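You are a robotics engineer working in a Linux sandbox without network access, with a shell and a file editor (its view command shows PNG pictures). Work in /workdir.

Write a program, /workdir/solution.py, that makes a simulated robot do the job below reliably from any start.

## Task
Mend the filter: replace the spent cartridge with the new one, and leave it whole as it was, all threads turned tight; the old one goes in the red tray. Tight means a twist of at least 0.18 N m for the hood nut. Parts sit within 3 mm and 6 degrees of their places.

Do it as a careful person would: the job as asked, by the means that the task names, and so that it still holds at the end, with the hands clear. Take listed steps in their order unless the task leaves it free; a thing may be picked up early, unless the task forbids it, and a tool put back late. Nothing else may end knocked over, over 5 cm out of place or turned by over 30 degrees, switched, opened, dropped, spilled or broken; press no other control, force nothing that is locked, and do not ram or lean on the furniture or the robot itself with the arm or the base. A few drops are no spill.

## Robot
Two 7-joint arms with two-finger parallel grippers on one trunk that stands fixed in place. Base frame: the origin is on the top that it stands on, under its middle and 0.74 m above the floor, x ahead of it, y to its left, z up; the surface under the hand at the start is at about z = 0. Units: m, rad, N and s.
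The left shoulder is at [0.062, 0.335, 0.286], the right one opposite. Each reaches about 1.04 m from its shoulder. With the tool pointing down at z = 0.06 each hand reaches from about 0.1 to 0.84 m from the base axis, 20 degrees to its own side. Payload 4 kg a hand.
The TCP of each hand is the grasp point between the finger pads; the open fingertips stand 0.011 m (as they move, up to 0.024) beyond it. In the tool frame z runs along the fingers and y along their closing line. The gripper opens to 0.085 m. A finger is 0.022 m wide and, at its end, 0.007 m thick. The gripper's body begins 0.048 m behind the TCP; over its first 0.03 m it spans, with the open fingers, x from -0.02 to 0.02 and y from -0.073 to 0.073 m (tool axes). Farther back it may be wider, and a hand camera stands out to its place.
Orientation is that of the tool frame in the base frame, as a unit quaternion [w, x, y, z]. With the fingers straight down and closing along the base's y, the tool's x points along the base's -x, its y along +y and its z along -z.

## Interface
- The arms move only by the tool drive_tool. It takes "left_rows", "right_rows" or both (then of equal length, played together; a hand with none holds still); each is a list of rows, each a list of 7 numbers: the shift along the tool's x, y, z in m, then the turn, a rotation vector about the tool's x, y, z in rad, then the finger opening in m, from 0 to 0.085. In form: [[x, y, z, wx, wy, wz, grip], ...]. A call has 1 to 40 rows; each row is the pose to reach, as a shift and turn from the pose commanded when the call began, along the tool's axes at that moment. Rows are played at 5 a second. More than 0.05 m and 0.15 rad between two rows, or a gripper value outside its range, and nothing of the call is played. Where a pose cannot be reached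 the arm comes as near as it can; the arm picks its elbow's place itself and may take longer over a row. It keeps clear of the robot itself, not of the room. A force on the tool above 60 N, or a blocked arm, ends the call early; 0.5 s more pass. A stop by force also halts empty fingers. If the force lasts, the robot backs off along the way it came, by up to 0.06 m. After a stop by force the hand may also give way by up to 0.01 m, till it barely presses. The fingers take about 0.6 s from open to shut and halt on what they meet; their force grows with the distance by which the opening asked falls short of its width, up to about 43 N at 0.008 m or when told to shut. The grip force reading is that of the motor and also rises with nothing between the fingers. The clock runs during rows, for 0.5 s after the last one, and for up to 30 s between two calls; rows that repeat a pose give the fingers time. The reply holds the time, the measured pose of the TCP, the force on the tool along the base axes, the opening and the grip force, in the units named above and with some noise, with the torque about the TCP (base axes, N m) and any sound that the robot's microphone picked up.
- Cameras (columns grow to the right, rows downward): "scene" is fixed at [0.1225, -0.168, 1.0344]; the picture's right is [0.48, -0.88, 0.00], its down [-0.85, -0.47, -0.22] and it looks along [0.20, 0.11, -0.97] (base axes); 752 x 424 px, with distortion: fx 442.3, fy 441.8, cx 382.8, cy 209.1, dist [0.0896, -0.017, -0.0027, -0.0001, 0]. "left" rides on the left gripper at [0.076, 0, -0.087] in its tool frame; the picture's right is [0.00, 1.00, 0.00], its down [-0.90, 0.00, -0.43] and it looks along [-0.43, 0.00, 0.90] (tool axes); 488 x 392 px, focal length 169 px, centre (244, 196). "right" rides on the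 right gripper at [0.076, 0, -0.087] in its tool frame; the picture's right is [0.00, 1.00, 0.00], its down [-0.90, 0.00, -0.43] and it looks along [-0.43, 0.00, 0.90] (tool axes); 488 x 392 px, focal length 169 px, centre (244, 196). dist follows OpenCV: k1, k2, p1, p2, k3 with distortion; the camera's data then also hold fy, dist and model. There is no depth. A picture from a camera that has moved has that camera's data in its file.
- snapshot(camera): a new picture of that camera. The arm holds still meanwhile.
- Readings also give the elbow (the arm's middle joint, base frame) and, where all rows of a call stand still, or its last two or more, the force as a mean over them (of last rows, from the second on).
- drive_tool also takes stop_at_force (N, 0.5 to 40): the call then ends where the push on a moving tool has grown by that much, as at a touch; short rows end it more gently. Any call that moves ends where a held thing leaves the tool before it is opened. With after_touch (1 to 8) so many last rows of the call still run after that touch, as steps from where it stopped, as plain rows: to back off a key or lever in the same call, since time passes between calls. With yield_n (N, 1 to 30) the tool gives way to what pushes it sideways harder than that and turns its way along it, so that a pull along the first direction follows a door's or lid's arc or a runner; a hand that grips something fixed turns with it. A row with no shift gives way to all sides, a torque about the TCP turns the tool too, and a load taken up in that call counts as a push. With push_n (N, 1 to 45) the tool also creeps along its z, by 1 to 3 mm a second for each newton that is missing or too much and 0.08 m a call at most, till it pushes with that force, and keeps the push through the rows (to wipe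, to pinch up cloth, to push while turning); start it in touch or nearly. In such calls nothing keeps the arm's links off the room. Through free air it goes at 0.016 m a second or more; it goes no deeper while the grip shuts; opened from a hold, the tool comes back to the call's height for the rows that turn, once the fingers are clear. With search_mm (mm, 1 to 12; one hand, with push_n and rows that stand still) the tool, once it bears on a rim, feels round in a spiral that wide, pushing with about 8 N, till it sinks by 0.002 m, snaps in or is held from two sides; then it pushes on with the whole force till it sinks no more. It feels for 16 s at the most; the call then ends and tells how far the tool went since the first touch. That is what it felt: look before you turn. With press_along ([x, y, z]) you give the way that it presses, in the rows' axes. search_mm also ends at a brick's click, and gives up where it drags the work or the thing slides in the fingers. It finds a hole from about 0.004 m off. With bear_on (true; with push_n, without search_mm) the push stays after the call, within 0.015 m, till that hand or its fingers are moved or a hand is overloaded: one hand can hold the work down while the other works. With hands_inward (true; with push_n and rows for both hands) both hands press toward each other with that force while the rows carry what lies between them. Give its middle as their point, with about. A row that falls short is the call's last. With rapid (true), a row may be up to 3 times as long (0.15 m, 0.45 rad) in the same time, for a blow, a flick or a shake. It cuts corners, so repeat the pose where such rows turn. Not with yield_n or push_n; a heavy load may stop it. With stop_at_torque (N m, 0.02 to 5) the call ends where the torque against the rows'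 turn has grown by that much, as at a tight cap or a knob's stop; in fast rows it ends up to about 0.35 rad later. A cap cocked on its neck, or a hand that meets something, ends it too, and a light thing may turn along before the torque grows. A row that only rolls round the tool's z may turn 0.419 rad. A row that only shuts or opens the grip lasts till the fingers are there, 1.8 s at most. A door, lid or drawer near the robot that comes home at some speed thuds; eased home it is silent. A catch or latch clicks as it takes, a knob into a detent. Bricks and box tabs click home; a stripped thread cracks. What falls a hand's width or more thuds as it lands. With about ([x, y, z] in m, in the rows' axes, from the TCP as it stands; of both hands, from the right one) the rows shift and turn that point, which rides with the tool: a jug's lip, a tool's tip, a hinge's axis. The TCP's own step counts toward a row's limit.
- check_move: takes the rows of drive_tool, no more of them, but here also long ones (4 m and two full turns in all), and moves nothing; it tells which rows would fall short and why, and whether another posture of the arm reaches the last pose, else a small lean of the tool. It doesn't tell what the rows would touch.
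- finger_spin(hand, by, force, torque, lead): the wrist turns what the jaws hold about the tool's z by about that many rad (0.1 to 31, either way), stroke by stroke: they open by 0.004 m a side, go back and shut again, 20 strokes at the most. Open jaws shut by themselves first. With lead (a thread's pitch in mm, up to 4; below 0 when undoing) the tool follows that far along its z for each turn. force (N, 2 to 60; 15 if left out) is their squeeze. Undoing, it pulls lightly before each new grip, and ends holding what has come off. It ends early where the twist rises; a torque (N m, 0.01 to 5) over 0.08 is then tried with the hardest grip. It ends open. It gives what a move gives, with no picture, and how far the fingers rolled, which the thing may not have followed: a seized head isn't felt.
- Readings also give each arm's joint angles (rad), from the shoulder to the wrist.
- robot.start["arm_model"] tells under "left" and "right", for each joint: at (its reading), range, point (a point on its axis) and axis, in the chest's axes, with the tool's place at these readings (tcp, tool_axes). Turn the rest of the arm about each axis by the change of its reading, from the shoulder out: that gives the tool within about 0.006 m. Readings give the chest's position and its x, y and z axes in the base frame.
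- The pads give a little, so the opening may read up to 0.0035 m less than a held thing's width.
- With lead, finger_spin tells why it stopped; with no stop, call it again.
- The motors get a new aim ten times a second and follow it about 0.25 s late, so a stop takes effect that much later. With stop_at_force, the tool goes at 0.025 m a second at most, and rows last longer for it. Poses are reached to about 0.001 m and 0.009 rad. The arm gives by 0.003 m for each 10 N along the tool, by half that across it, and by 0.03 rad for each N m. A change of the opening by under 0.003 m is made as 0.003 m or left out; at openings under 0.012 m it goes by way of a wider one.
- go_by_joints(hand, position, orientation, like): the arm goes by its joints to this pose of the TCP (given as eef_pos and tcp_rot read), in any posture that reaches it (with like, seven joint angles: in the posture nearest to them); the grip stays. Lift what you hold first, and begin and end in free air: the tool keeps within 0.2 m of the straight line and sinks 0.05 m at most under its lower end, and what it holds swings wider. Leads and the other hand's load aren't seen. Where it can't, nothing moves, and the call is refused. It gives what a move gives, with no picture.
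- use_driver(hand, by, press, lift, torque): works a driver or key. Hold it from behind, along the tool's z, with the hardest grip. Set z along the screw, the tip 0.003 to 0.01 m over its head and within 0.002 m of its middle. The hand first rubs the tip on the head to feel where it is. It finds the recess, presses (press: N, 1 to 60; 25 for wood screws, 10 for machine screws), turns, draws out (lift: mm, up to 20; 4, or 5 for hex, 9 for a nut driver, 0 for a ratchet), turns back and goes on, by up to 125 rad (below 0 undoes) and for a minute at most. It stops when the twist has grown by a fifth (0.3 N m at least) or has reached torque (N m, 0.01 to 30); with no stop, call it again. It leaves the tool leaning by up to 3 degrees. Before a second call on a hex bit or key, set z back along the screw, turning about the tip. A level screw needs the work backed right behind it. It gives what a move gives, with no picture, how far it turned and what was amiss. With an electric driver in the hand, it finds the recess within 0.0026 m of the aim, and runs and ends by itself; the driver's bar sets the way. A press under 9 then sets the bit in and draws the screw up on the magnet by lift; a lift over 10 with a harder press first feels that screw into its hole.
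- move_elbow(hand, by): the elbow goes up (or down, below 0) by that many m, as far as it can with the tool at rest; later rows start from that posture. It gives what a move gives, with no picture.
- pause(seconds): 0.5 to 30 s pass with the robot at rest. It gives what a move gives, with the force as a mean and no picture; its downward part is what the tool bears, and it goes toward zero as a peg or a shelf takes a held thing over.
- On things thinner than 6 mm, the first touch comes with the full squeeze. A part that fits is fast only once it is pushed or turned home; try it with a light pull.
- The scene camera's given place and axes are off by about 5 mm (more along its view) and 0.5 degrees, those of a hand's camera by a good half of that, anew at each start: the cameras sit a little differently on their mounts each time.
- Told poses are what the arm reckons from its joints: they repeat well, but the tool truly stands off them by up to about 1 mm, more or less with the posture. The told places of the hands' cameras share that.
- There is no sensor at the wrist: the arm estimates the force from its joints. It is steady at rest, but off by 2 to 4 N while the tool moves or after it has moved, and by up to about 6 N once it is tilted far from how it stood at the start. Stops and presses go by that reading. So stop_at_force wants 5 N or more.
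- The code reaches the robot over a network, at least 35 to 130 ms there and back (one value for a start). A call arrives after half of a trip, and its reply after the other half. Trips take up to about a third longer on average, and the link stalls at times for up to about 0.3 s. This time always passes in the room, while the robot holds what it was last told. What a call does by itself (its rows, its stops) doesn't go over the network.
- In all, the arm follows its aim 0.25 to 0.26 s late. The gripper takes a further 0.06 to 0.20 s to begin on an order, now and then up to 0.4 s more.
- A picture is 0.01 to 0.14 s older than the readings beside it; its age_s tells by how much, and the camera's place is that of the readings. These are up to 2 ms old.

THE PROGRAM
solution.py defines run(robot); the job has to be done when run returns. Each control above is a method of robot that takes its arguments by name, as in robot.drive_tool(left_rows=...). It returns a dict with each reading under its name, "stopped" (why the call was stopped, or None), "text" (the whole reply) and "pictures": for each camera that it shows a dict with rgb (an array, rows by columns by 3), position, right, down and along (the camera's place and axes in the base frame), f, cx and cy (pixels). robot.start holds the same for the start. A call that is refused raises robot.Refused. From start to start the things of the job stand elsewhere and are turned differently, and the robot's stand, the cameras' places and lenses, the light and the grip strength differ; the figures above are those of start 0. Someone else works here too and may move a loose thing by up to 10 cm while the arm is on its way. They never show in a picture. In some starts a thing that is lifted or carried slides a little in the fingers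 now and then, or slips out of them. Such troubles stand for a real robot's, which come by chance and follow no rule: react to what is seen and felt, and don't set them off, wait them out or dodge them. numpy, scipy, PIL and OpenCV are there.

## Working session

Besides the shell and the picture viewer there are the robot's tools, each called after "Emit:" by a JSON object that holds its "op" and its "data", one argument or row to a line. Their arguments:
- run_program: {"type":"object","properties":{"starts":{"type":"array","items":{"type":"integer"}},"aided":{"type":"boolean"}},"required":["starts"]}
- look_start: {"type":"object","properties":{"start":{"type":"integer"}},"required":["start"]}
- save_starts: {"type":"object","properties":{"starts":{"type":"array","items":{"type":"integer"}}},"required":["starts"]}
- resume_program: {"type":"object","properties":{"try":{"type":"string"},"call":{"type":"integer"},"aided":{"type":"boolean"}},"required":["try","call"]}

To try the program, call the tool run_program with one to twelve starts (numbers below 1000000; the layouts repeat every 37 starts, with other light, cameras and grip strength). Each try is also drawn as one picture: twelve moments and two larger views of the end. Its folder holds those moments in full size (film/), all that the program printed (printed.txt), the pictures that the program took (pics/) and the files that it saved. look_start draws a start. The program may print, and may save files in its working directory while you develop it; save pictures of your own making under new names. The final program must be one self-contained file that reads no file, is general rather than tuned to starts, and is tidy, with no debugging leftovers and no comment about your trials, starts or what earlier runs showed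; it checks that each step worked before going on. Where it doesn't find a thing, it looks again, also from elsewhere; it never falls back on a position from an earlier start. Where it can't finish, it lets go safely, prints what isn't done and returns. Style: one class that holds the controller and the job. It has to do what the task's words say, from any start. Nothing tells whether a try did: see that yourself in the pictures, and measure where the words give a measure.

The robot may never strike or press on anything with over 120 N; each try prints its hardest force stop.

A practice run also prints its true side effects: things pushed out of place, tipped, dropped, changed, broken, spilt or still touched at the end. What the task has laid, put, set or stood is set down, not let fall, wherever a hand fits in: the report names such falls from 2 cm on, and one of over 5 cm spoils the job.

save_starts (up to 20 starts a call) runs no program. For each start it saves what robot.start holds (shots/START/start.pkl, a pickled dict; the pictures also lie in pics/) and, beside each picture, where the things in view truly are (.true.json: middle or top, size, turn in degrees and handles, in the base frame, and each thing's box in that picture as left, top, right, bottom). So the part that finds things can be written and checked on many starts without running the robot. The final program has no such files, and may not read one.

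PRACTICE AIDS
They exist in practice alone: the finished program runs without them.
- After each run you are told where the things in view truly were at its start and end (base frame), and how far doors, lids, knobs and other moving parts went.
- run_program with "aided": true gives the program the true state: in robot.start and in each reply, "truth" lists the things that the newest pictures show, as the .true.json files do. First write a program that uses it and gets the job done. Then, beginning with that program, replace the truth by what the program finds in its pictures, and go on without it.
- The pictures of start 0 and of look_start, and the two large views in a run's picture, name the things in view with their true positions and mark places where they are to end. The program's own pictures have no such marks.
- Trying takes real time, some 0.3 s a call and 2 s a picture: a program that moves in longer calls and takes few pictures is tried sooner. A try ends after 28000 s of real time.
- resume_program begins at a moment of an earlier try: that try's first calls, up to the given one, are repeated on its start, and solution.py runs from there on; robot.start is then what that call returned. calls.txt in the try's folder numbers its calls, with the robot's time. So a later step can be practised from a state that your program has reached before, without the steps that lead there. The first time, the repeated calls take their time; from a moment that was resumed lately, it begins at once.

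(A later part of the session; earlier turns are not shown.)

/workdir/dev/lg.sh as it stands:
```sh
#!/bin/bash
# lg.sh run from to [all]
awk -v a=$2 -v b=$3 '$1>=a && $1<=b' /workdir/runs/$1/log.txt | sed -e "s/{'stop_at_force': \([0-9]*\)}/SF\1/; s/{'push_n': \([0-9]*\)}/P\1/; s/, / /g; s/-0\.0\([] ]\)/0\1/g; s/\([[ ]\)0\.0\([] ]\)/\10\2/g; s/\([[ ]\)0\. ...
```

Emit:
{"op": "run_program", "data": {
  "starts": [1,11,13,0,2,4,5,6,8,14,15,16],
  "aided": true
}}

```text
start 1: the program ran to its end; ended at 826 s after 513 calls; force stops 0; side effects: none; picture: runs/026_start1/film.png
truly, at the start (base frame, m): filter tub middle [0.276, -0.043, 0.033], turned -100.0 degrees; new cartridge middle [0.244, -0.188, 0.028], turned -177.0 degrees; fan hood middle [0.276, -0.043, 0.066], turned -100.0 degrees; hood nut middle [0.286, 0.015, 0.072], turned -100.0 degrees; hood nut middle [0.266, -0.1, 0.072], turned -100.0 degrees; red tray top [0.288, 0.148, 0.004], turned -18.0 degrees; fume filter leaflet middle [0.614, 0.05, 0.133], turned -87.0 degrees; extruder cover middle [0.39, -0.395, 0.007], turned -84.0 degrees; scrap tray middle [0.288, 0.148, 0.013], turned -18.0 degrees; extruder body middle [0.38, -0.495, 0.011], turned -98.0 degrees; tension lever middle [0.27, -0.429, 0.007], turned -80.0 degrees
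truly, at the end (base frame, m): filter tub middle [0.276, -0.048, 0.033], turned -94.0 degrees; fan hood middle [0.275, -0.048, 0.066], turned -94.0 degrees; hood nut middle [0.28, 0.01, 0.072], turned 73.0 degrees; hood nut middle [0.271, -0.106, 0.072], turned 59.0 degrees; spent cartridge middle [0.288, 0.151, 0.032], turned -17.0 degrees; red tray top [0.288, 0.148, 0.004], turned -18.0 degrees; scrap tray middle [0.288, 0.148, 0.013], turned -18.0 degrees; pivot bush middle [0.28, -0.52, 0.008], turned -90.0 degrees; fume filter leaflet middle [0.614, 0.05, 0.133], turned -87.0 degrees; tension lever middle [0.27, -0.429, 0.007], turned -80.0 degrees; extruder body middle [0.38, -0.495, 0.011], turned -98.0 degrees; idler bearing middle [0.28, -0.74, 0.004], turned -90.0 degrees; extruder cover middle [0.39, -0.395, 0.007], turned -84.0 degrees; feed knob middle [0.355, -0.73, 0.007], turned 90.0 degrees; drive gear middle [0.28, -0.8, 0.007], turned 90.0 degrees; cap screw middle [0.395, -0.8, 0.022], turned 90.0 degrees
A nut is tight; the twist on it read 0.37 N m.
A nut is tight; the twist on it read 0.30 N m.
The filter is mended.

start 11: the program ran to its end; ended at 842 s after 502 calls; force stops 0; side effects: none; picture: runs/026_start11/film.png
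truly, at the start (base frame, m): filter tub middle [0.473, 0.049, 0.033], turned -9.0 degrees; new cartridge middle [0.46, -0.075, 0.028], turned -36.0 degrees; fan hood middle [0.473, 0.049, 0.066], turned -9.0 degrees; hood nut middle [0.416, 0.058, 0.072], turned -9.0 degrees; hood nut middle [0.531, 0.04, 0.072], turned -9.0 degrees; red tray top [0.179, 0.076, 0.004], turned 26.0 degrees; fume filter leaflet middle [0.536, 0.273, 0.133], turned -5.0 degrees; scrap tray middle [0.179, 0.076, 0.013], turned 26.0 degrees
truly, at the end (base frame, m): filter tub middle [0.475, 0.049, 0.033], turned -9.0 degrees; new cartridge middle [0.476, 0.052, 0.036], turned -8.0 degrees; fan hood middle [0.475, 0.05, 0.066], turned -8.0 degrees; hood nut middle [0.418, 0.058, 0.072], turned -178.0 degrees; hood nut middle [0.532, 0.041, 0.072], turned 167.0 degrees; spent cartridge middle [0.176, 0.078, 0.032], turned 115.0 degrees; red tray top [0.179, 0.076, 0.004], turned 26.0 degrees; fume filter leaflet middle [0.536, 0.273, 0.133], turned -5.0 degrees; scrap tray middle [0.179, 0.076, 0.013], turned 26.0 degrees; extruder cover middle [0.795, 0.09, 0.007], turned 6.0 degrees; tension lever middle [0.829, -0.03, 0.007], turned 10.0 degrees
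While trying to put the first nut on: the nut has been moved
A nut is tight; the twist on it read 0.34 N m.
A nut is tight; the twist on it read 0.35 N m.
The filter is mended.

start 13: the program ran to its end; ended at 840 s after 502 calls; force stops 0; side effects: none; picture: runs/026_start13/film.png
truly, at the start (base frame, m): filter tub middle [0.266, -0.066, 0.033], turned -111.0 degrees; new cartridge middle [0.166, -0.212, 0.028], turned -156.0 degrees; fan hood middle [0.266, -0.066, 0.066], turned -111.0 degrees; hood nut middle [0.287, -0.012, 0.072], turned -111.0 degrees; hood nut middle [0.245, -0.12, 0.072], turned -111.0 degrees; red tray top [0.252, 0.217, 0.004], turned -89.0 degrees; fume filter leaflet middle [0.506, 0.025, 0.133], turned -91.0 degrees; extruder cover middle [0.29, -0.395, 0.007], turned -84.0 degrees; extruder body middle [0.28, -0.495, 0.011], turned -98.0 degrees; extruder leaflet middle [0.509, -0.63, 0.133], turned -90.0 degrees; scrap tray middle [0.252, 0.217, 0.013], turned -89.0 degrees; tension lever middle [0.17, -0.429, 0.007], turned -80.0 degrees
truly, at the end (base frame, m): filter tub middle [0.269, -0.063, 0.033], turned -105.0 degrees; fan hood middle [0.269, -0.064, 0.066], turned -106.0 degrees; hood nut middle [0.284, -0.007, 0.072], turned 46.0 degrees; hood nut middle [0.253, -0.119, 0.072], turned 123.0 degrees; spent cartridge middle [0.268, 0.21, 0.032], turned 1.0 degrees; red tray top [0.252, 0.217, 0.004], turned -89.0 degrees; fume filter leaflet middle [0.506, 0.025, 0.133], turned -91.0 degrees; scrap tray middle [0.252, 0.217, 0.013], turned -89.0 degrees; extruder body middle [0.28, -0.495, 0.011], turned -98.0 degrees; extruder leaflet middle [0.509, -0.63, 0.133], turned -90.0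 degrees; tension lever middle [0.17, -0.429, 0.007], turned -80.0 degrees; extruder cover middle [0.29, -0.395, 0.007], turned -84.0 degrees; feed knob middle [0.255, -0.73, 0.007], turned 90.0 degrees; idler bearing middle [0.18, -0.74, 0.004], turned -90.0 degrees; hex screwdriver middle [0.293, -0.881, 0.076], turned -90.0 degrees; drive gear middle [0.18, -0.8, 0.007], turned 90.0 degrees
A nut is tight; the twist on it read 0.45 N m.
A nut is tight; the twist on it read 0.30 N m.
The filter is mended.

start 0: the program ran to its end; ended at 841 s after 510 calls; force stops 0; side effects: none; picture: runs/026_start0/film.png
truly, at the start (base frame, m): filter tub middle [0.236, -0.107, 0.033], turned -54.0 degrees; new cartridge middle [0.376, -0.126, 0.028], turned 65.0 degrees; fan hood middle [0.236, -0.107, 0.066], turned -54.0 degrees; hood nut middle [0.202, -0.06, 0.072], turned -54.0 degrees; hood nut middle [0.27, -0.154, 0.072], turned -54.0 degrees; red tray top [0.31, 0.127, 0.004], turned -102.0 degrees; fume filter leaflet middle [0.619, -0.176, 0.133], turned -91.0 degrees; extruder cover middle [0.39, -0.495, 0.007], turned -84.0 degrees; extruder body middle [0.38, -0.595, 0.011], turned -98.0 degrees; tension lever middle [0.27, -0.529, 0.007], turned -80.0 degrees; scrap tray middle [0.31, 0.127, 0.013], turned -102.0 degrees; extruder leaflet middle [0.609, -0.73, 0.133], turned -90.0 degrees; pivot bush middle [0.28, -0.62, 0.008], turned -90.0 degrees
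truly, at the end (base frame, m): filter tub middle [0.247, -0.103, 0.033], turned -58.0 degrees; fan hood middle [0.247, -0.103, 0.066], turned -57.0 degrees; hood nut middle [0.216, -0.054, 0.072], turned 67.0 degrees; hood nut middle [0.278, -0.152, 0.072], turned 64.0 degrees; scrap tray middle [0.31, 0.127, 0.013], turned -102.0 degrees; pivot bush middle [0.28, -0.62, 0.008], turned -90.0 degrees; tension lever middle [0.27, -0.529, 0.007], turned -80.0 degrees; extruder body middle [0.38, -0.595, 0.011], turned -98.0 degrees; fume filter leaflet middle [0.619, -0.176, 0.133], turned -91.0 degrees; extruder cover middle [0.39, -0.495, 0.007], turned -84.0 degrees; idler bearing middle [0.28, -0.84, 0.004], turned -90.0 degrees
While trying to take the hood off: the hood slipped out of the fingers
A nut is tight; the twist on it read 0.32 N m.
A nut is tight; the twist on it read 0.36 N m.
The filter is mended.

start 2: the program ran to its end; ended at 863 s after 517 calls; force stops 0; side effects: none; picture: runs/026_start2/film.png
truly, at the start (base frame, m): filter tub middle [0.343, -0.03, 0.033], turned -35.0 degrees; new cartridge middle [0.288, -0.183, 0.028], turned 171.0 degrees; fan hood middle [0.343, -0.03, 0.066], turned -35.0 degrees; hood nut middle [0.296, 0.003, 0.072], turned -35.0 degrees; hood nut middle [0.391, -0.063, 0.072], turned -35.0 degrees; red tray top [0.274, 0.157, 0.004], turned -106.0 degrees; fume filter leaflet middle [0.542, 0.056, 0.133], turned -91.0 degrees; scrap tray middle [0.274, 0.157, 0.013], turned -106.0 degrees; extruder cover middle [0.34, -0.445, 0.007], turned -84.0 degrees; extruder body middle [0.33, -0.545, 0.011], turned -98.0 degrees; tension lever middle [0.22, -0.479, 0.007], turned -80.0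 degrees
truly, at the end (base frame, m): filter tub middle [0.344, -0.026, 0.033], turned -33.0 degrees; fan hood middle [0.344, -0.027, 0.066], turned -33.0 degrees; hood nut middle [0.295, 0.005, 0.072], turned 93.0 degrees; hood nut middle [0.393, -0.058, 0.072], turned 96.0 degrees; spent cartridge middle [0.275, 0.16, 0.032], turned -16.0 degrees; red tray top [0.274, 0.157, 0.004], turned -106.0 degrees; fume filter leaflet middle [0.542, 0.056, 0.133], turned -91.0 degrees; scrap tray middle [0.274, 0.157, 0.013], turned -106.0 degrees; extruder body middle [0.33, -0.545, 0.011], turned -98.0 degrees; pivot bush middle [0.23, -0.57, 0.008], turned -90.0 degrees; tension lever middle [0.22, -0.479, 0.007], turned -80.0 degrees; extruder cover middle [0.34, -0.445, 0.007], turned -84.0 degrees; extruder leaflet middle [0.559, -0.68, 0.133], turned -90.0 degrees; feed knob middle [0.305, -0.78, 0.007], turned 90.0 degrees; idler bearing middle [0.23, -0.79, 0.004], turned -90.0 degrees
A nut is tight; the twist on it read 0.33 N m.
A nut is tight; the twist on it read 0.32 N m.
The filter is mended.

start 4: the program ran to its end; ended at 804 s after 493 calls; force stops 0; side effects: none; picture: runs/026_start4/film.png
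truly, at the start (base frame, m): filter tub middle [0.405, -0.064, 0.033], turned -70.0 degrees; new cartridge middle [0.275, -0.05, 0.028], turned 80.0 degrees; fan hood middle [0.405, -0.064, 0.066], turned -70.0 degrees; hood nut middle [0.385, -0.009, 0.072], turned -70.0 degrees; hood nut middle [0.425, -0.118, 0.072], turned -70.0 degrees; red tray top [0.199, 0.108, 0.004], turned 55.0 degrees; fume filter leaflet middle [0.611, -0.088, 0.133], turned -92.0 degrees; extruder cover middle [0.39, -0.395, 0.007], turned -84.0 degrees; extruder body middle [0.38, -0.495, 0.011], turned -98.0 degrees; tension lever middle [0.27, -0.429, 0.007], turned -80.0 degrees; scrap tray middle [0.199, 0.108, 0.013], turned 55.0 degrees; pivot bush middle [0.28, -0.52, 0.008], turned -90.0 degrees; extruder leaflet middle [0.609, -0.63, 0.133], turned -90.0 degrees
truly, at the end (base frame, m): filter tub middle [0.4, -0.054, 0.033], turned -65.0 degrees; fan hood middle [0.4, -0.054, 0.066], turned -65.0 degrees; hood nut middle [0.375, -0.001, 0.072], turned 109.0 degrees; hood nut middle [0.424, -0.107, 0.072], turned 62.0 degrees; spent cartridge middle [0.203, 0.111, 0.032], turned -33.0 degrees; red tray top [0.199, 0.108, 0.004], turned 55.0 degrees; fume filter leaflet middle [0.611, -0.088, 0.133], turned -92.0 degrees; scrap tray middle [0.199, 0.108, 0.013], turned 55.0 degrees; pivot bush middle [0.28, -0.52, 0.008], turned -90.0 degrees; tension lever middle [0.27, -0.429, 0.007], turned -80.0 degrees; extruder body middle [0.38, -0.495, 0.011], turned -98.0 degrees; idler bearing middle [0.28, -0.74, 0.004], turned -90.0 degrees; extruder cover middle [0.39, -0.395, 0.007], turned -84.0 degrees; feed knob middle [0.355, -0.73, 0.007], turned 90.0 degrees; drive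 gear middle [0.28, -0.8, 0.007], turned 90.0 degrees; hex screwdriver middle [0.393, -0.881, 0.076], turned -90.0 degrees
A nut is tight; the twist on it read 0.38 N m.
A nut is tight; the twist on it read 0.30 N m.
The filter is mended.

start 5: the program ran to its end; ended at 837 s after 498 calls; force stops 0; side effects: none; picture: runs/026_start5/film.png
truly, at the start (base frame, m): filter tub middle [0.344, -0.091, 0.033], turned -126.0 degrees; new cartridge middle [0.209, -0.19, 0.028], turned 64.0 degrees; fan hood middle [0.344, -0.091, 0.066], turned -126.0 degrees; hood nut middle [0.378, -0.044, 0.072], turned -126.0 degrees; hood nut middle [0.31, -0.138, 0.072], turned -126.0 degrees; red tray top [0.325, 0.133, 0.004], turned -67.0 degrees; fume filter leaflet middle [0.596, -0.101, 0.133], turned -98.0 degrees; scrap tray middle [0.325, 0.133, 0.013], turned -67.0 degrees; extruder cover middle [0.39, -0.495, 0.007], turned -84.0 degrees; tension lever middle [0.27, -0.529, 0.007], turned -80.0 degrees; extruder body middle [0.38, -0.595, 0.011], turned -98.0 degrees
truly, at the end (base frame, m): filter tub middle [0.331, -0.096, 0.033], turned -124.0 degrees; fan hood middle [0.33, -0.096, 0.066], turned -124.0 degrees; hood nut middle [0.363, -0.048, 0.072], turned 88.0 degrees; hood nut middle [0.298, -0.144, 0.072], turned 64.0 degrees; spent cartridge middle [0.326, 0.13, 0.032], turned -157.0 degrees; red tray top [0.325, 0.133, 0.004], turned -67.0 degrees; fume filter leaflet middle [0.596, -0.101, 0.133], turned -98.0 degrees; scrap tray middle [0.325, 0.133, 0.013], turned -67.0 degrees; tension lever middle [0.27, -0.529, 0.007], turned -80.0 degrees; pivot bush middle [0.28, -0.62, 0.008], turned -90.0 degrees; extruder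 body middle [0.38, -0.595, 0.011], turned -98.0 degrees; extruder cover middle [0.39, -0.495, 0.007], turned -84.0 degrees
While trying to put the first nut on: the nut has been moved
A nut is tight; the twist on it read 0.30 N m.
A nut is tight; the twist on it read 0.37 N m.
The filter is mended.

start 6: the program ran to its end; ended at 465 s after 268 calls; force stops 0; side effects: none; picture: runs/026_start6/film.png
truly, at the start (base frame, m): filter tub middle [0.232, -0.045, 0.033], turned -124.0 degrees; new cartridge middle [0.4, -0.032, 0.028], turned 6.0 degrees; fan hood middle [0.232, -0.045, 0.066], turned -124.0 degrees; hood nut middle [0.264, 0.004, 0.072], turned -124.0 degrees; hood nut middle [0.2, -0.093, 0.072], turned -124.0 degrees; red tray top [0.367, 0.153, 0.004], turned -58.0 degrees; fume filter leaflet middle [0.586, 0.058, 0.133], turned -85.0 degrees; scrap tray middle [0.367, 0.153, 0.013], turned -58.0 degrees; extruder cover middle [0.39, -0.395, 0.007], turned -84.0 degrees; extruder body middle [0.38, -0.495, 0.011], turned -98.0 degrees; tension lever middle [0.27, -0.429, 0.007], turned -80.0 degrees
truly, at the end (base frame, m): filter tub middle [0.253, 0.075, 0.033], turned 94.0 degrees; new cartridge middle [0.42, -0.022, 0.028], turned 0.0 degrees; fan hood middle [0.253, 0.076, 0.066], turned 93.0 degrees; hood nut middle [0.256, 0.017, 0.078], turned 44.0 degrees; hood nut middle [0.388, 0.076, 0.011], turned 165.0 degrees; red tray top [0.34, 0.215, 0.004], turned -90.0 degrees; scrap tray middle [0.34, 0.215, 0.013], turned -90.0 degrees; fume filter leaflet middle [0.586, 0.058, 0.133], turned -85.0 degrees; extruder cover middle [0.39, -0.395, 0.007], turned -84.0 degrees; tension lever middle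 [0.27, -0.429, 0.007], turned -80.0 degrees; extruder body middle [0.38, -0.495, 0.011], turned -98.0 degrees; pivot bush middle [0.28, -0.52, 0.008], turned -90.0 degrees; extruder leaflet middle [0.609, -0.63, 0.133], turned -90.0 degrees
While trying to take the first nut off: the nut still held its stud
While trying to take the first nut off: the tub has been moved
While trying to take the first nut off: the nut still held its stud
While trying to take the first nut off: the nut still held its stud
While trying to take the first nut off: the nut still held its stud
While trying to take the second nut off: the tub has been moved
While trying to take the second nut off: the tub has been moved
While trying to take the second nut off: the fingers didn't close on the nut
While trying to take the second nut off: the fingers didn't close on the nut
While trying to take the second nut off: the fingers didn't close on the nut
While trying to take the second nut off: the fingers didn't close on the nut
While trying to take the second nut off: the fingers didn't close on the nut
While trying to take the second nut off: the fingers didn't close on the nut
Not done: take the second nut off; take the hood off; put the spent cartridge in the tray; put the new cartridge in; put the hood on; put the first nut on; tighten the first nut; put the second nut on; tighten the second nut; set the filter straight; check the result

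start 8: the program ran to its end; ended at 866 s after 533 calls; force stops 0; side effects: none; picture: runs/026_start8/film.png
truly, at the start (base frame, m): filter tub middle [0.219, -0.092, 0.033], turned -128.0 degrees; new cartridge middle [0.366, 0.02, 0.028], turned 117.0 degrees; fan hood middle [0.219, -0.092, 0.066], turned -128.0 degrees; hood nut middle [0.255, -0.047, 0.072], turned -128.0 degrees; hood nut middle [0.183, -0.138, 0.072], turned -128.0 degrees; red tray top [0.277, 0.168, 0.004], turned -99.0 degrees; fume filter leaflet middle [0.538, -0.104, 0.133], turned -83.0 degrees; extruder cover middle [0.34, -0.445, 0.007], turned -84.0 degrees; scrap tray middle [0.277, 0.168, 0.013], turned -99.0 degrees; extruder body middle [0.33, -0.545, 0.011], turned -98.0 degrees; tension lever middle [0.22, -0.479, 0.007], turned -80.0 degrees
truly, at the end (base frame, m): filter tub middle [0.23, -0.091, 0.033], turned -128.0 degrees; fan hood middle [0.231, -0.092, 0.066], turned -128.0 degrees; hood nut middle [0.265, -0.045, 0.072], turned 29.0 degrees; hood nut middle [0.195, -0.137, 0.072], turned 76.0 degrees; spent cartridge middle [0.28, 0.167, 0.032], turned -99.0 degrees; red tray top [0.277, 0.168, 0.004], turned -99.0 degrees; fume filter leaflet middle [0.538, -0.104, 0.133], turned -83.0 degrees; scrap tray middle [0.277, 0.168, 0.013], turned -99.0 degrees; tension lever middle [0.22, -0.479, 0.007], turned -80.0 degrees; extruder body middle [0.33, -0.545, 0.011], turned -98.0 degrees; idler bearing middle [0.23, -0.79, 0.004], turned -90.0 degrees; extruder cover middle [0.34, -0.445, 0.007], turned -84.0 degrees; feed knob middle [0.305, -0.78, 0.007], turned 90.0 degrees; drive gear middle [0.23, -0.85, 0.007], turned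 90.0 degrees
While trying to put the new cartridge in: the new cartridge has been moved
A nut is tight; the twist on it read 0.41 N m.
A nut is tight; the twist on it read 0.39 N m.
The filter is mended.

start 14: the program ran to its end; ended at 786 s after 482 calls; force stops 0; side effects: none; picture: runs/026_start14/film.png
truly, at the start (base frame, m): filter tub middle [0.611, 0.336, 0.033], turned -122.0 degrees; new cartridge middle [0.376, 0.321, 0.028], turned -111.0 degrees; fan hood middle [0.61, 0.336, 0.066], turned -122.0 degrees; hood nut middle [0.641, 0.385, 0.072], turned -122.0 degrees; hood nut middle [0.58, 0.287, 0.072], turned -122.0 degrees; red tray top [0.736, 0.481, 0.004], turned -117.0 degrees; extruder leaflet middle [0.374, -0.204, 0.133], turned -135.0 degrees; extruder body middle [0.308, 0.053, 0.011], turned -143.0 degrees; extruder cover middle [0.385, 0.117, 0.007], turned -129.0 degrees; pivot bush middle [0.219, 0.106, 0.008], turned -135.0 degrees; tension lever middle [0.277, 0.178, 0.007], turned -125.0 degrees; feed knob middle [0.124, -0.095, 0.007], turned 45.0 degrees
truly, at the end (base frame, m): filter tub middle [0.598, 0.348, 0.033], turned -128.0 degrees; fan hood middle [0.599, 0.347, 0.066], turned -128.0 degrees; hood nut middle [0.634, 0.393, 0.072], turned -19.0 degrees; hood nut middle [0.562, 0.302, 0.072], turned 150.0 degrees; spent cartridge middle [0.736, 0.479, 0.032], turned -117.0 degrees; red tray top [0.736, 0.481, 0.004], turned -117.0 degrees; fume filter leaflet middle [0.824, 0.273, 0.133], turned -134.0 degrees; scrap tray middle [0.736, 0.481, 0.013], turned -117.0 degrees; extruder leaflet middle [0.374, -0.204, 0.133], turned -135.0 degrees; hex screwdriver middle [0.044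, -0.229, 0.076], turned -135.0 degrees; cap screw middle [0.102, -0.173, 0.022], turned 45.0 degrees; feed knob middle [0.124, -0.095, 0.007], turned 45.0 degrees; extruder cover middle [0.385, 0.117, 0.007], turned -129.0 degrees; cap screw middle [0.078, -0.197, 0.022], turned 45.0 degrees; extruder body middle [0.308, 0.053, 0.011], turned -143.0 degrees; idler bearing middle [0.064, -0.05, 0.004], turned -135.0 degrees
A nut is tight; the twist on it read 0.33 N m.
A nut is tight; the twist on it read 0.32 N m.
The filter is mended.

start 15: the program ran to its end; ended at 885 s after 536 calls; force stops 0; side effects: none; picture: runs/026_start15/film.png
truly, at the start (base frame, m): filter tub middle [0.227, -0.151, 0.033], turned -117.0 degrees; new cartridge middle [0.382, -0.198, 0.028], turned 68.0 degrees; fan hood middle [0.227, -0.151, 0.066], turned -117.0 degrees; hood nut middle [0.253, -0.099, 0.072], turned -117.0 degrees; hood nut middle [0.2, -0.203, 0.072], turned -117.0 degrees; red tray top [0.292, 0.105, 0.004], turned -77.0 degrees; extruder leaflet middle [0.609, -0.73, 0.133], turned -90.0 degrees; extruder body middle [0.38, -0.595, 0.011], turned -98.0 degrees; extruder cover middle [0.39, -0.495, 0.007], turned -84.0 degrees; fume filter leaflet middle [0.556, -0.062, 0.133], turned -90.0 degrees; pivot bush middle [0.28, -0.62, 0.008], turned -90.0 degrees; tension lever middle [0.27, -0.529, 0.007], turned -80.0 degrees; feed knob middle [0.355, -0.83, 0.007], turned 90.0 degrees; scrap tray middle [0.292, 0.105, 0.013], turned -77.0 degrees; cap screw middle [0.395, -0.9, 0.022], turned 90.0 degrees; idler bearing middle [0.28, -0.84, 0.004], turned -90.0 degrees
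truly, at the end (base frame, m): filter tub middle [0.224, -0.151, 0.033], turned -120.0 degrees; fan hood middle [0.223, -0.151, 0.066], turned -120.0 degrees; hood nut middle [0.253, -0.101, 0.072], turned -114.0 degrees; hood nut middle [0.194, -0.201, 0.072], turned 82.0 degrees; spent cartridge middle [0.294, 0.104, 0.032], turned -79.0 degrees; red tray top [0.293, 0.105, 0.004], turned -77.0 degrees; extruder leaflet middle [0.609, -0.73, 0.133], turned -90.0 degrees; extruder body middle [0.38, -0.595, 0.011], turned -98.0 degrees; extruder cover middle [0.39, -0.495, 0.007], turned -84.0 degrees; pivot bush middle [0.28, -0.62, 0.008], turned -90.0 degrees; tension lever middle [0.27, -0.529, 0.007], turned -80.0 degrees; scrap tray middle [0.293, 0.105, 0.013], turned -77.0 degrees; fume filter leaflet middle [0.556, -0.062, 0.133], turned -90.0 degrees; feed knob middle [0.355, -0.83, 0.007], turned 90.0 degrees; cap screw middle [0.395, -0.9, 0.022], turned 90.0 degrees; idler bearing middle [0.28, -0.84, 0.004], turned -90.0 degrees
While trying to put the new cartridge in: the new cartridge slipped out of the fingers
A nut is tight; the twist on it read 0.30 N m.
A nut is tight; the twist on it read 0.30 N m.
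The filter is mended.

start 16: the program ran to its end; ended at 850 s after 509 calls; force stops 0; side effects: none; picture: runs/026_start16/film.png
truly, at the start (base frame, m): filter tub middle [0.251, -0.055, 0.033], turned -41.0 degrees; new cartridge middle [0.177, -0.183, 0.028], turned -4.0 degrees; fan hood middle [0.251, -0.055, 0.066], turned -41.0 degrees; hood nut middle [0.208, -0.017, 0.072], turned -41.0 degrees; hood nut middle [0.295, -0.093, 0.072], turned -41.0 degrees; red tray top [0.376, 0.116, 0.004], turned -96.0 degrees; fume filter leaflet middle [0.583, 0.106, 0.133], turned -95.0 degrees; extruder cover middle [0.39, -0.395, 0.007], turned -84.0 degrees; extruder leaflet middle [0.609, -0.63, 0.133], turned -90.0 degrees; extruder body middle [0.38, -0.495, 0.011], turned -98.0 degrees; scrap tray middle [0.376, 0.116, 0.013], turned -96.0 degrees; tension lever middle [0.27, -0.429, 0.007], turned -80.0 degrees; pivot bush middle [0.28, -0.52, 0.008], turned -90.0 degrees
truly, at the end (base frame, m): filter tub middle [0.256, -0.057, 0.033], turned -51.0 degrees; fan hood middle [0.256, -0.057, 0.066], turned -50.0 degrees; hood nut middle [0.22, -0.012, 0.072], turned 74.0 degrees; hood nut middle [0.293, -0.102, 0.072], turned 36.0 degrees; spent cartridge middle [0.375, 0.118, 0.032], turned -6.0 degrees; red tray top [0.376, 0.116, 0.004], turned -96.0 degrees; scrap tray middle [0.376, 0.116, 0.013], turned -96.0 degrees; pivot bush middle [0.28, -0.52, 0.008], turned -90.0 degrees; extruder body middle [0.38, -0.495, 0.011], turned -98.0 degrees; tension lever middle [0.27, -0.429, 0.007], turned -80.0 degrees; fume filter leaflet middle [0.583, 0.106, 0.133], turned -95.0 degrees; extruder cover middle [0.39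, -0.395, 0.007], turned -84.0 degrees; feed knob middle [0.355, -0.73, 0.007], turned 90.0 degrees; idler bearing middle [0.28, -0.74, 0.004], turned -90.0 degrees; extruder leaflet middle [0.609, -0.63, 0.133], turned -90.0 degrees; drive gear middle [0.28, -0.8, 0.007], turned 90.0 degrees
A nut is tight; the twist on it read 0.36 N m.
While trying to put the second nut on: the nut has been moved
A nut is tight; the twist on it read 0.50 N m.
The filter is mended.
```

```bash
cd /workdir && W=190 dev/lg.sh 026_start6 0 75 all | sed 's/@.*//' | tail -75
```

```text
3 21.6 . l 9 [.2421 -.1844 0 0 0 .356 .085] -> [.1868 -.0209 .2514] w .0853 g .1 F [1.5 -1.9 1.3] T -.08 j7 1.984 
4 22.9 . l 4 [-.0002 .0002 .1117 .0005 -.0007 -.0006 .085] -> [.1874 -.0203 .1403] w .0853 g 0 F [.8 -2.1 1.8] T -.12 j7 1.815 
5 22.9 spot 0 True [.95] tub [229.4 -42.1 33.0] 56.1 tilt0.0 f0.75 ERR [-2.6 2.9 0] yaw -124.0 tilt 0 
6 26.9 . l 13 [-.0465 -.0505 .0004 .0004 -.0005 -1.5642 .085] -> [.2135 -.0841 .1393] w .0853 g .1 F [.7 -1.5 2.6] T -.05 j7 .55 
7 26.9 spot 0 True [.92] tub [229.7 -45.2 33.0] 56.1 tilt0.0 f0.77 ERR [-2.3 -.2 0] yaw -124.0 tilt 0 
8 30.9 . l 13 [-.0407 -.0462 -.0001 .0014 .0004 -1.5698 .085] -> [.2713 -.0623 .1399] w .0853 g .1 F [1.0 -1.9 1.1] T -.14 j7 -.651 
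9 30.9 spot 0 True [.95] tub [232.9 -45.4 33.0] 56.5 tilt0.0 f0.76 ERR [.9 -.4 0] yaw -124.0 tilt 0 
10 34.8 . l 13 [-.0409 -.0457 .0001 .0008 -.0011 -1.5766 .085] -> [.249 -.0046 .1398] w .0853 g 0 F [.3 -2.4 1.4] T -.17 j7 -1.953 
11 34.8 spot 0 True [.92] tub [233.1 -42.3 33.0] 56.1 tilt0.0 f0.62 ERR [1.1 2.7 0] yaw -124.0 tilt 0 
11 34.8 mount left [-1.2 .9 2.8] [-5.6 1. -.6] [ 76.1 -.3 -87.8] tub [231.2 -43.9 33.0] -123.7 tilt0.0 f0.71 ERR [-.8 1.1 0] yaw -124.0 tilt 0 True 
11 34.8 STEP take the first nut off 
12 41.4 . l 21 [.0083 .0069 -.0002 .0004 -.0004 2.78 .0378] -> [.259 .0005 .1402] w .0377 g .1 F [1.6 -2.6 1.0] T -.04 j7 .436 
13 44.8 . l 14 [-.0034 -.0059 -.0001 -.0015 .0008 1.8083 .0378] -> [.2642 .0039 .1399] w .0377 g .1 F [1.1 -1.2 1.2] T -.25 j7 1.97 
14 44.8 spot 0 True [.93] tub [231.4 -43.6 33.0] -123.7 tilt0.0 f0.84 ERR [-.6 1.4 0] yaw -124.0 tilt 0 
15 46.4 . l 2 [.0006 0 .0023 .0006 -.0001 -.0012 .0378] SF10 -> [.2643 .0037 .1379] w .0377 g 0 F [.9 -1.4 1.4] T -.18 j7 1.965 
16 46.4 gauge tub [231.2 -43.5 33.0] -123.7 tilt0.0 f0.80 ERR [-.8 1.5 0] yaw -124.0 tilt 0 
17 49.0 . l 9 [-.0001 -.0002 .0352 .0006 -.0001 .0003 .0378] SF10 -> [.2636 .0041 .1028] w .0377 g .1 F [.8 -2.0 1.0] T -.07 j7 1.906 
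18 49.0 gauge tub [231.3 -43.7 33.0] -123.7 tilt0.0 f0.85 ERR [-.7 1.3 0] yaw -124.0 tilt 0 
19 50.3 . l 2 [.0001 0 0 .0006 -.0001 .0003 .0378] -> [.2638 .004 .103] w .0377 g .1 F [.9 -2.0 .9] T -.07 j7 1.906 
20 51.4 . l 1 [0 0 0 0 0 0 0] -> [.2638 .0035 .1033] w .0244 g 43.9 F [1.1 -3.4 1.0] T -.17 j7 1.908 
21 53.6 . l 8 [0 0 -.0001 0 0 -.8 0] P15 -> [.2639 .0033 .1033] w .0244 g 44.4 F [0 -1.7 16.1] T -.08 j7 1.274 
22 55.5 . l 3 [0 0 0 0 0 .7948 .0378] -> [.2639 .0033 .098] w .038 g .1 F [-.3 -1.8 1.2] T -.03 j7 1.606 
23 55.5 gauge tub [231.1 -43.4 33.0] -123.7 tilt0.0 f0.83 ERR [-.9 1.6 0] yaw -124.0 tilt 0 
24 56.7 . l 2 [.0004 .0006 -.0049 -.0035 .0044 .0044 .0378] -> [.263 .0046 .1023] w .038 g .1 F [.2 -2.2 1.5] T -.21 j7 1.632 
25 57.9 . l 1 [0 0 0 0 0 0 .021] -> [.2633 .0045 .1025] w .0244 g 21.9 F [-.2 -3.1 2.2] T -.07 j7 1.632 
26 62.1 . l 16 [0 0 .0004 0 0 -4.7124 .021] -> [.2634 .0059 .103] w .0241 g 21.3 F [.5 1.8 3.1] T -.16 j7 -1.644 
27 67.0 . l 13 [0 0 0 0 0 4.7224 .0378] -> [.2641 .0038 .1026] w .0383 g .1 F [0 -2.0 1.2] T -.1 j7 1.368 
28 67.0 gauge tub [231.9 -42.8 33.0] -122.0 tilt0.0 f0.87 ERR [-.1 1.2 0] yaw -122.0 tilt 0 
29 68.3 . l 2 [.0013 .0017 -.001 -.0027 -.0057 -.0083 .0378] -> [.2629 .0069 .1029] w .0383 g 0 F [1.0 -2.3 1.1] T -.06 j7 1.354 
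30 69.3 . l 1 [0 0 0 0 0 0 .021] -> [.2626 .0065 .1032] w .0241 g 16.9 F [1.4 -3.5 1.1] T -.08 j7 1.353 
31 73.5 . l 16 [0 0 .0004 0 0 -4.7124 .021] -> [.2626 .0078 .1033] w .0241 g 21.0 F [-.1 0 3.9] T -.11 j7 -1.78 
32 78.4 . l 13 [0 0 0 0 0 4.7122 .0378] -> [.2625 .0063 .1024] w .038 g 0 F [-.4 -1.6 1.3] T -.08 j7 1.347 
33 78.4 gauge tub [232.9 -42.1 33.0] -120.5 tilt0.0 f0.78 ERR [-.1 .9 0] yaw -120.0 tilt 0 
34 79.6 . l 2 [-.0001 .0009 -.0018 .0002 .002 -.0036 .0378] -> [.2629 .0077 .1045] w .0383 g 0 F [-.6 -1.9 .9] T -.19 j7 1.351 
35 80.6 . l 1 [0 0 0 0 0 0 .021] -> [.2629 .0071 .1049] w .0241 g 16.7 F [.1 -1.4 1.4] T -.13 j7 1.356 
36 85.0 . l 16 [0 0 .0004 0 0 -4.7124 .021] -> [.2626 .0077 .1049] w .0241 g 16.7 F [-.5 -1.4 3.5] T -.04 j7 -1.676 
37 89.8 . l 13 [0 0 0 0 0 4.7192 .0378] -> [.2632 .0073 .1042] w .0377 g 0 F [.2 -2.4 0] T -.12 j7 1.424 
38 89.8 gauge tub [233.1 -42.0 33.0] -120.2 tilt0.0 f0.83 ERR [-.9 1.0 0] yaw -120.0 tilt 0 
39 91.1 . l 2 [.0003 .0005 -.0009 .0031 -.0011 -.0057 .0378] -> [.2629 .0077 .105] w .0377 g 0 F [.2 -2.7 -.2] T -.19 j7 1.417 
40 92.5 . l 1 [0 0 0 0 0 0 .021] -> [.2628 .0075 .105] w .0241 g 17.3 F [.4 -2.4 .1] T -.24 j7 1.417 
41 96.8 . l 16 [0 0 .0004 0 0 -4.7124 .021] -> [.2626 .0082 .1055] w .0241 g 16.8 F [-.9 -1.4 3.8] T -.17 j7 -1.665 
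42 101.3 . l 13 [0 0 0 0 0 4.7164 .0378] -> [.2634 .0075 .1046] w .0377 g .1 F [-.4 -2.1 .5] T -.11 j7 1.37 
43 101.3 gauge tub [233.8 -40.9 33.0] -119.9 tilt0.0 f0.80 ERR [-.2 1.1 0] yaw -120.0 tilt 0 
44 102.5 . l 2 [.0002 .0009 -.001 -.0014 -.0004 -.0057 .0378] -> [.2629 .0086 .1052] w .0377 g 0 F [.1 -2.0 .4] T -.11 j7 1.365 
45 103.5 . l 1 [0 0 0 0 0 0 .021] -> [.2628 .0088 .1053] w .0241 g 16.8 F [.3 -2.1 .7] T -.32 j7 1.361 
46 107.7 . l 16 [0 0 .0004 0 0 -4.7124 .021] -> [.2627 .0092 .1058] w .0241 g 17.1 F [-.3 -.9 4.9] T -.22 j7 -1.679 
47 112.3 . l 13 [0 0 0 0 0 4.7206 .0378] -> [.2636 .0083 .1058] w .0377 g .1 F [1.5 -2.6 1.3] T -.1 j7 1.37 
48 112.3 gauge tub [234.0 -40.5 33.0] -119.4 tilt0.0 f0.77 ERR [0 .5 0] yaw -119.0 tilt 0 
49 113.7 . l 2 [.0002 .0006 -.0014 .001 -.0003 -.0074 .0378] -> [.2629 .0095 .1064] w .0377 g .1 F [.9 -2.0 .8] T -.07 j7 1.363 
50 114.8 . l 1 [0 0 0 0 0 0 .021] -> [.2628 .0092 .1065] w .0241 g 16.8 F [.9 -1.6 .5] T -.14 j7 1.358 
51 119.0 . l 16 [0 0 .0004 0 0 -4.7124 .021] -> [.2626 .0093 .1069] w .0241 g 16.8 F [-.4 -1.0 4.8] T -.21 j7 -1.723 
52 123.5 . l 13 [0 0 0 0 0 4.7186 .0378] -> [.2632 .0096 .1062] w .0377 g .1 F [-.3 -2.4 1.3] T -.06 j7 1.368 
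53 123.5 gauge tub [234.0 -40.2 33.0] -119.3 tilt0.0 f0.77 ERR [-1.0 .8 0] yaw -119.0 tilt 0 
54 124.7 . l 2 [-.0001 .0002 -.0009 .0007 -.0008 -.0071 .0378] -> [.2632 .0098 .1069] w .0377 g .1 F [0 -2.3 2.3] T -.33 j7 1.356 
55 125.9 . l 1 [0 0 0 0 0 0 .021] -> [.2632 .0091 .1073] w .0241 g 16.5 F [-.2 -2.7 1.6] T -.18 j7 1.358 
56 130.1 . l 16 [0 0 .0004 0 0 -4.7124 .021] -> [.2629 .009 .1077] w .0241 g 17.0 F [-1.3 -.5 3.3] T -.23 j7 -1.772 
57 134.6 . l 13 [0 0 0 0 0 4.7172 .0378] -> [.263 .0098 .1065] w .0377 g 0 F [1.9 -2.8 1.0] T -.14 j7 1.36 
58 134.6 gauge tub [234.4 -40.3 33.0] -119.1 tilt0.0 f0.83 ERR [-.6 .7 0] yaw -119.0 tilt 0 
59 135.9 . l 2 [.0002 .0002 -.0015 -.002 .0004 -.0054 .0378] -> [.2628 .0097 .1081] w .0377 g .1 F [1.8 -3.3 1.0] T -.17 j7 1.356 
60 136.8 . l 1 [0 0 0 0 0 0 .021] -> [.2629 .0094 .1082] w .0241 g 16.9 F [1.7 -3.3 1.0] T -.29 j7 1.356 
61 141.0 . l 16 [0 0 .0004 0 0 -4.7124 .021] -> [.2631 .0099 .1085] w .0241 g 16.3 F [1.1 -.2 4.4] T -.05 j7 -1.723 
62 145.9 . l 13 [0 0 0 0 0 4.7203 .0378] -> [.263 .0098 .1082] w .0377 g .1 F [-.1 -1.3 1.0] T -.12 j7 1.311 
63 145.9 gauge tub [235.2 -40.1 33.0] -118.7 tilt0.0 f0.72 ERR [.2 .9 0] yaw -119.0 tilt 0 
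64 147.2 . l 2 [-.0003 .0002 -.0005 .0013 .0008 -.0087 .0378] -> [.2631 .0098 .1079] w .0377 g 0 F [-.4 -1.9 1.1] T -.16 j7 1.304 
65 148.6 . l 1 [0 0 0 0 0 0 .021] -> [.2631 .0098 .1079] w .0241 g 16.4 F [-.4 -1.9 1.2] T -.17 j7 1.304 
66 152.7 . l 16 [0 0 .0004 0 0 -4.7124 .021] -> [.2632 .0095 .1081] w .0241 g 15.8 F [-.7 -2.5 .8] T -.31 j7 -1.679 
67 154.1 . l 4 [0 0 -.012 0 0 0 .021] -> [.2632 .0101 .1202] w .0241 g 16.6 F [.1 -2.4 .4] T -.27 j7 -1.702 
69 155.9 . l 5 [0 0 .012 0 0 0 .021] -> [.2632 .0103 .1079] w .0241 g 16.5 F [.6 -2.7 1.5] T -.02 j7 -1.679 
70 156.9 . l 1 [0 0 0 0 0 0 .0401] -> [.2633 .0103 .1079] w .0403 g 0 F [.5 -2.8 2.0] T -.03 j7 -1.679 
71 158.2 . l 4 [.0003 0 -.032 -.0008 -.0006 -.0001 .0401] -> [.2633 .0108 .1401] w .0403 g .1 F [-.1 -2.1 1.3] T -.3 j7 -1.745 
71 158.2 TROUBLE the nut still held its stud ['put_aside' 'pick' 'unscrew'] 
72 159.2 . l 2 [.0003 -.0001 -.0001 0 0 0 .0401] -> [.2634 .0109 .1399] w .0403 g 0 F [-.2 -2.1 1.2] T -.3 j7 -1.745 
73 163.9 . l 21 [-.0005 0 -.0017 -.0015 -.0009 2.7721 .0378] -> [.2635 .0104 .1418] w .0377 g 0 F [.2 -2.0 1.2] T -.19 j7 .578 
74 167.5 . l 15 [.0003 .0002 -.0012 .0008 -.0001 1.9405 .0378] -> [.263 .0099 .1428] w .0377 g .2 F [.4 -2.4 1.0] T -.02 j7 2.225 
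75 167.5 spot 0 True [.9] tub [231.7 -39.2 33.0] -116.2 tilt0.0 f0.81 ERR [-.3 .8 0] yaw -116.0 tilt 0 
```

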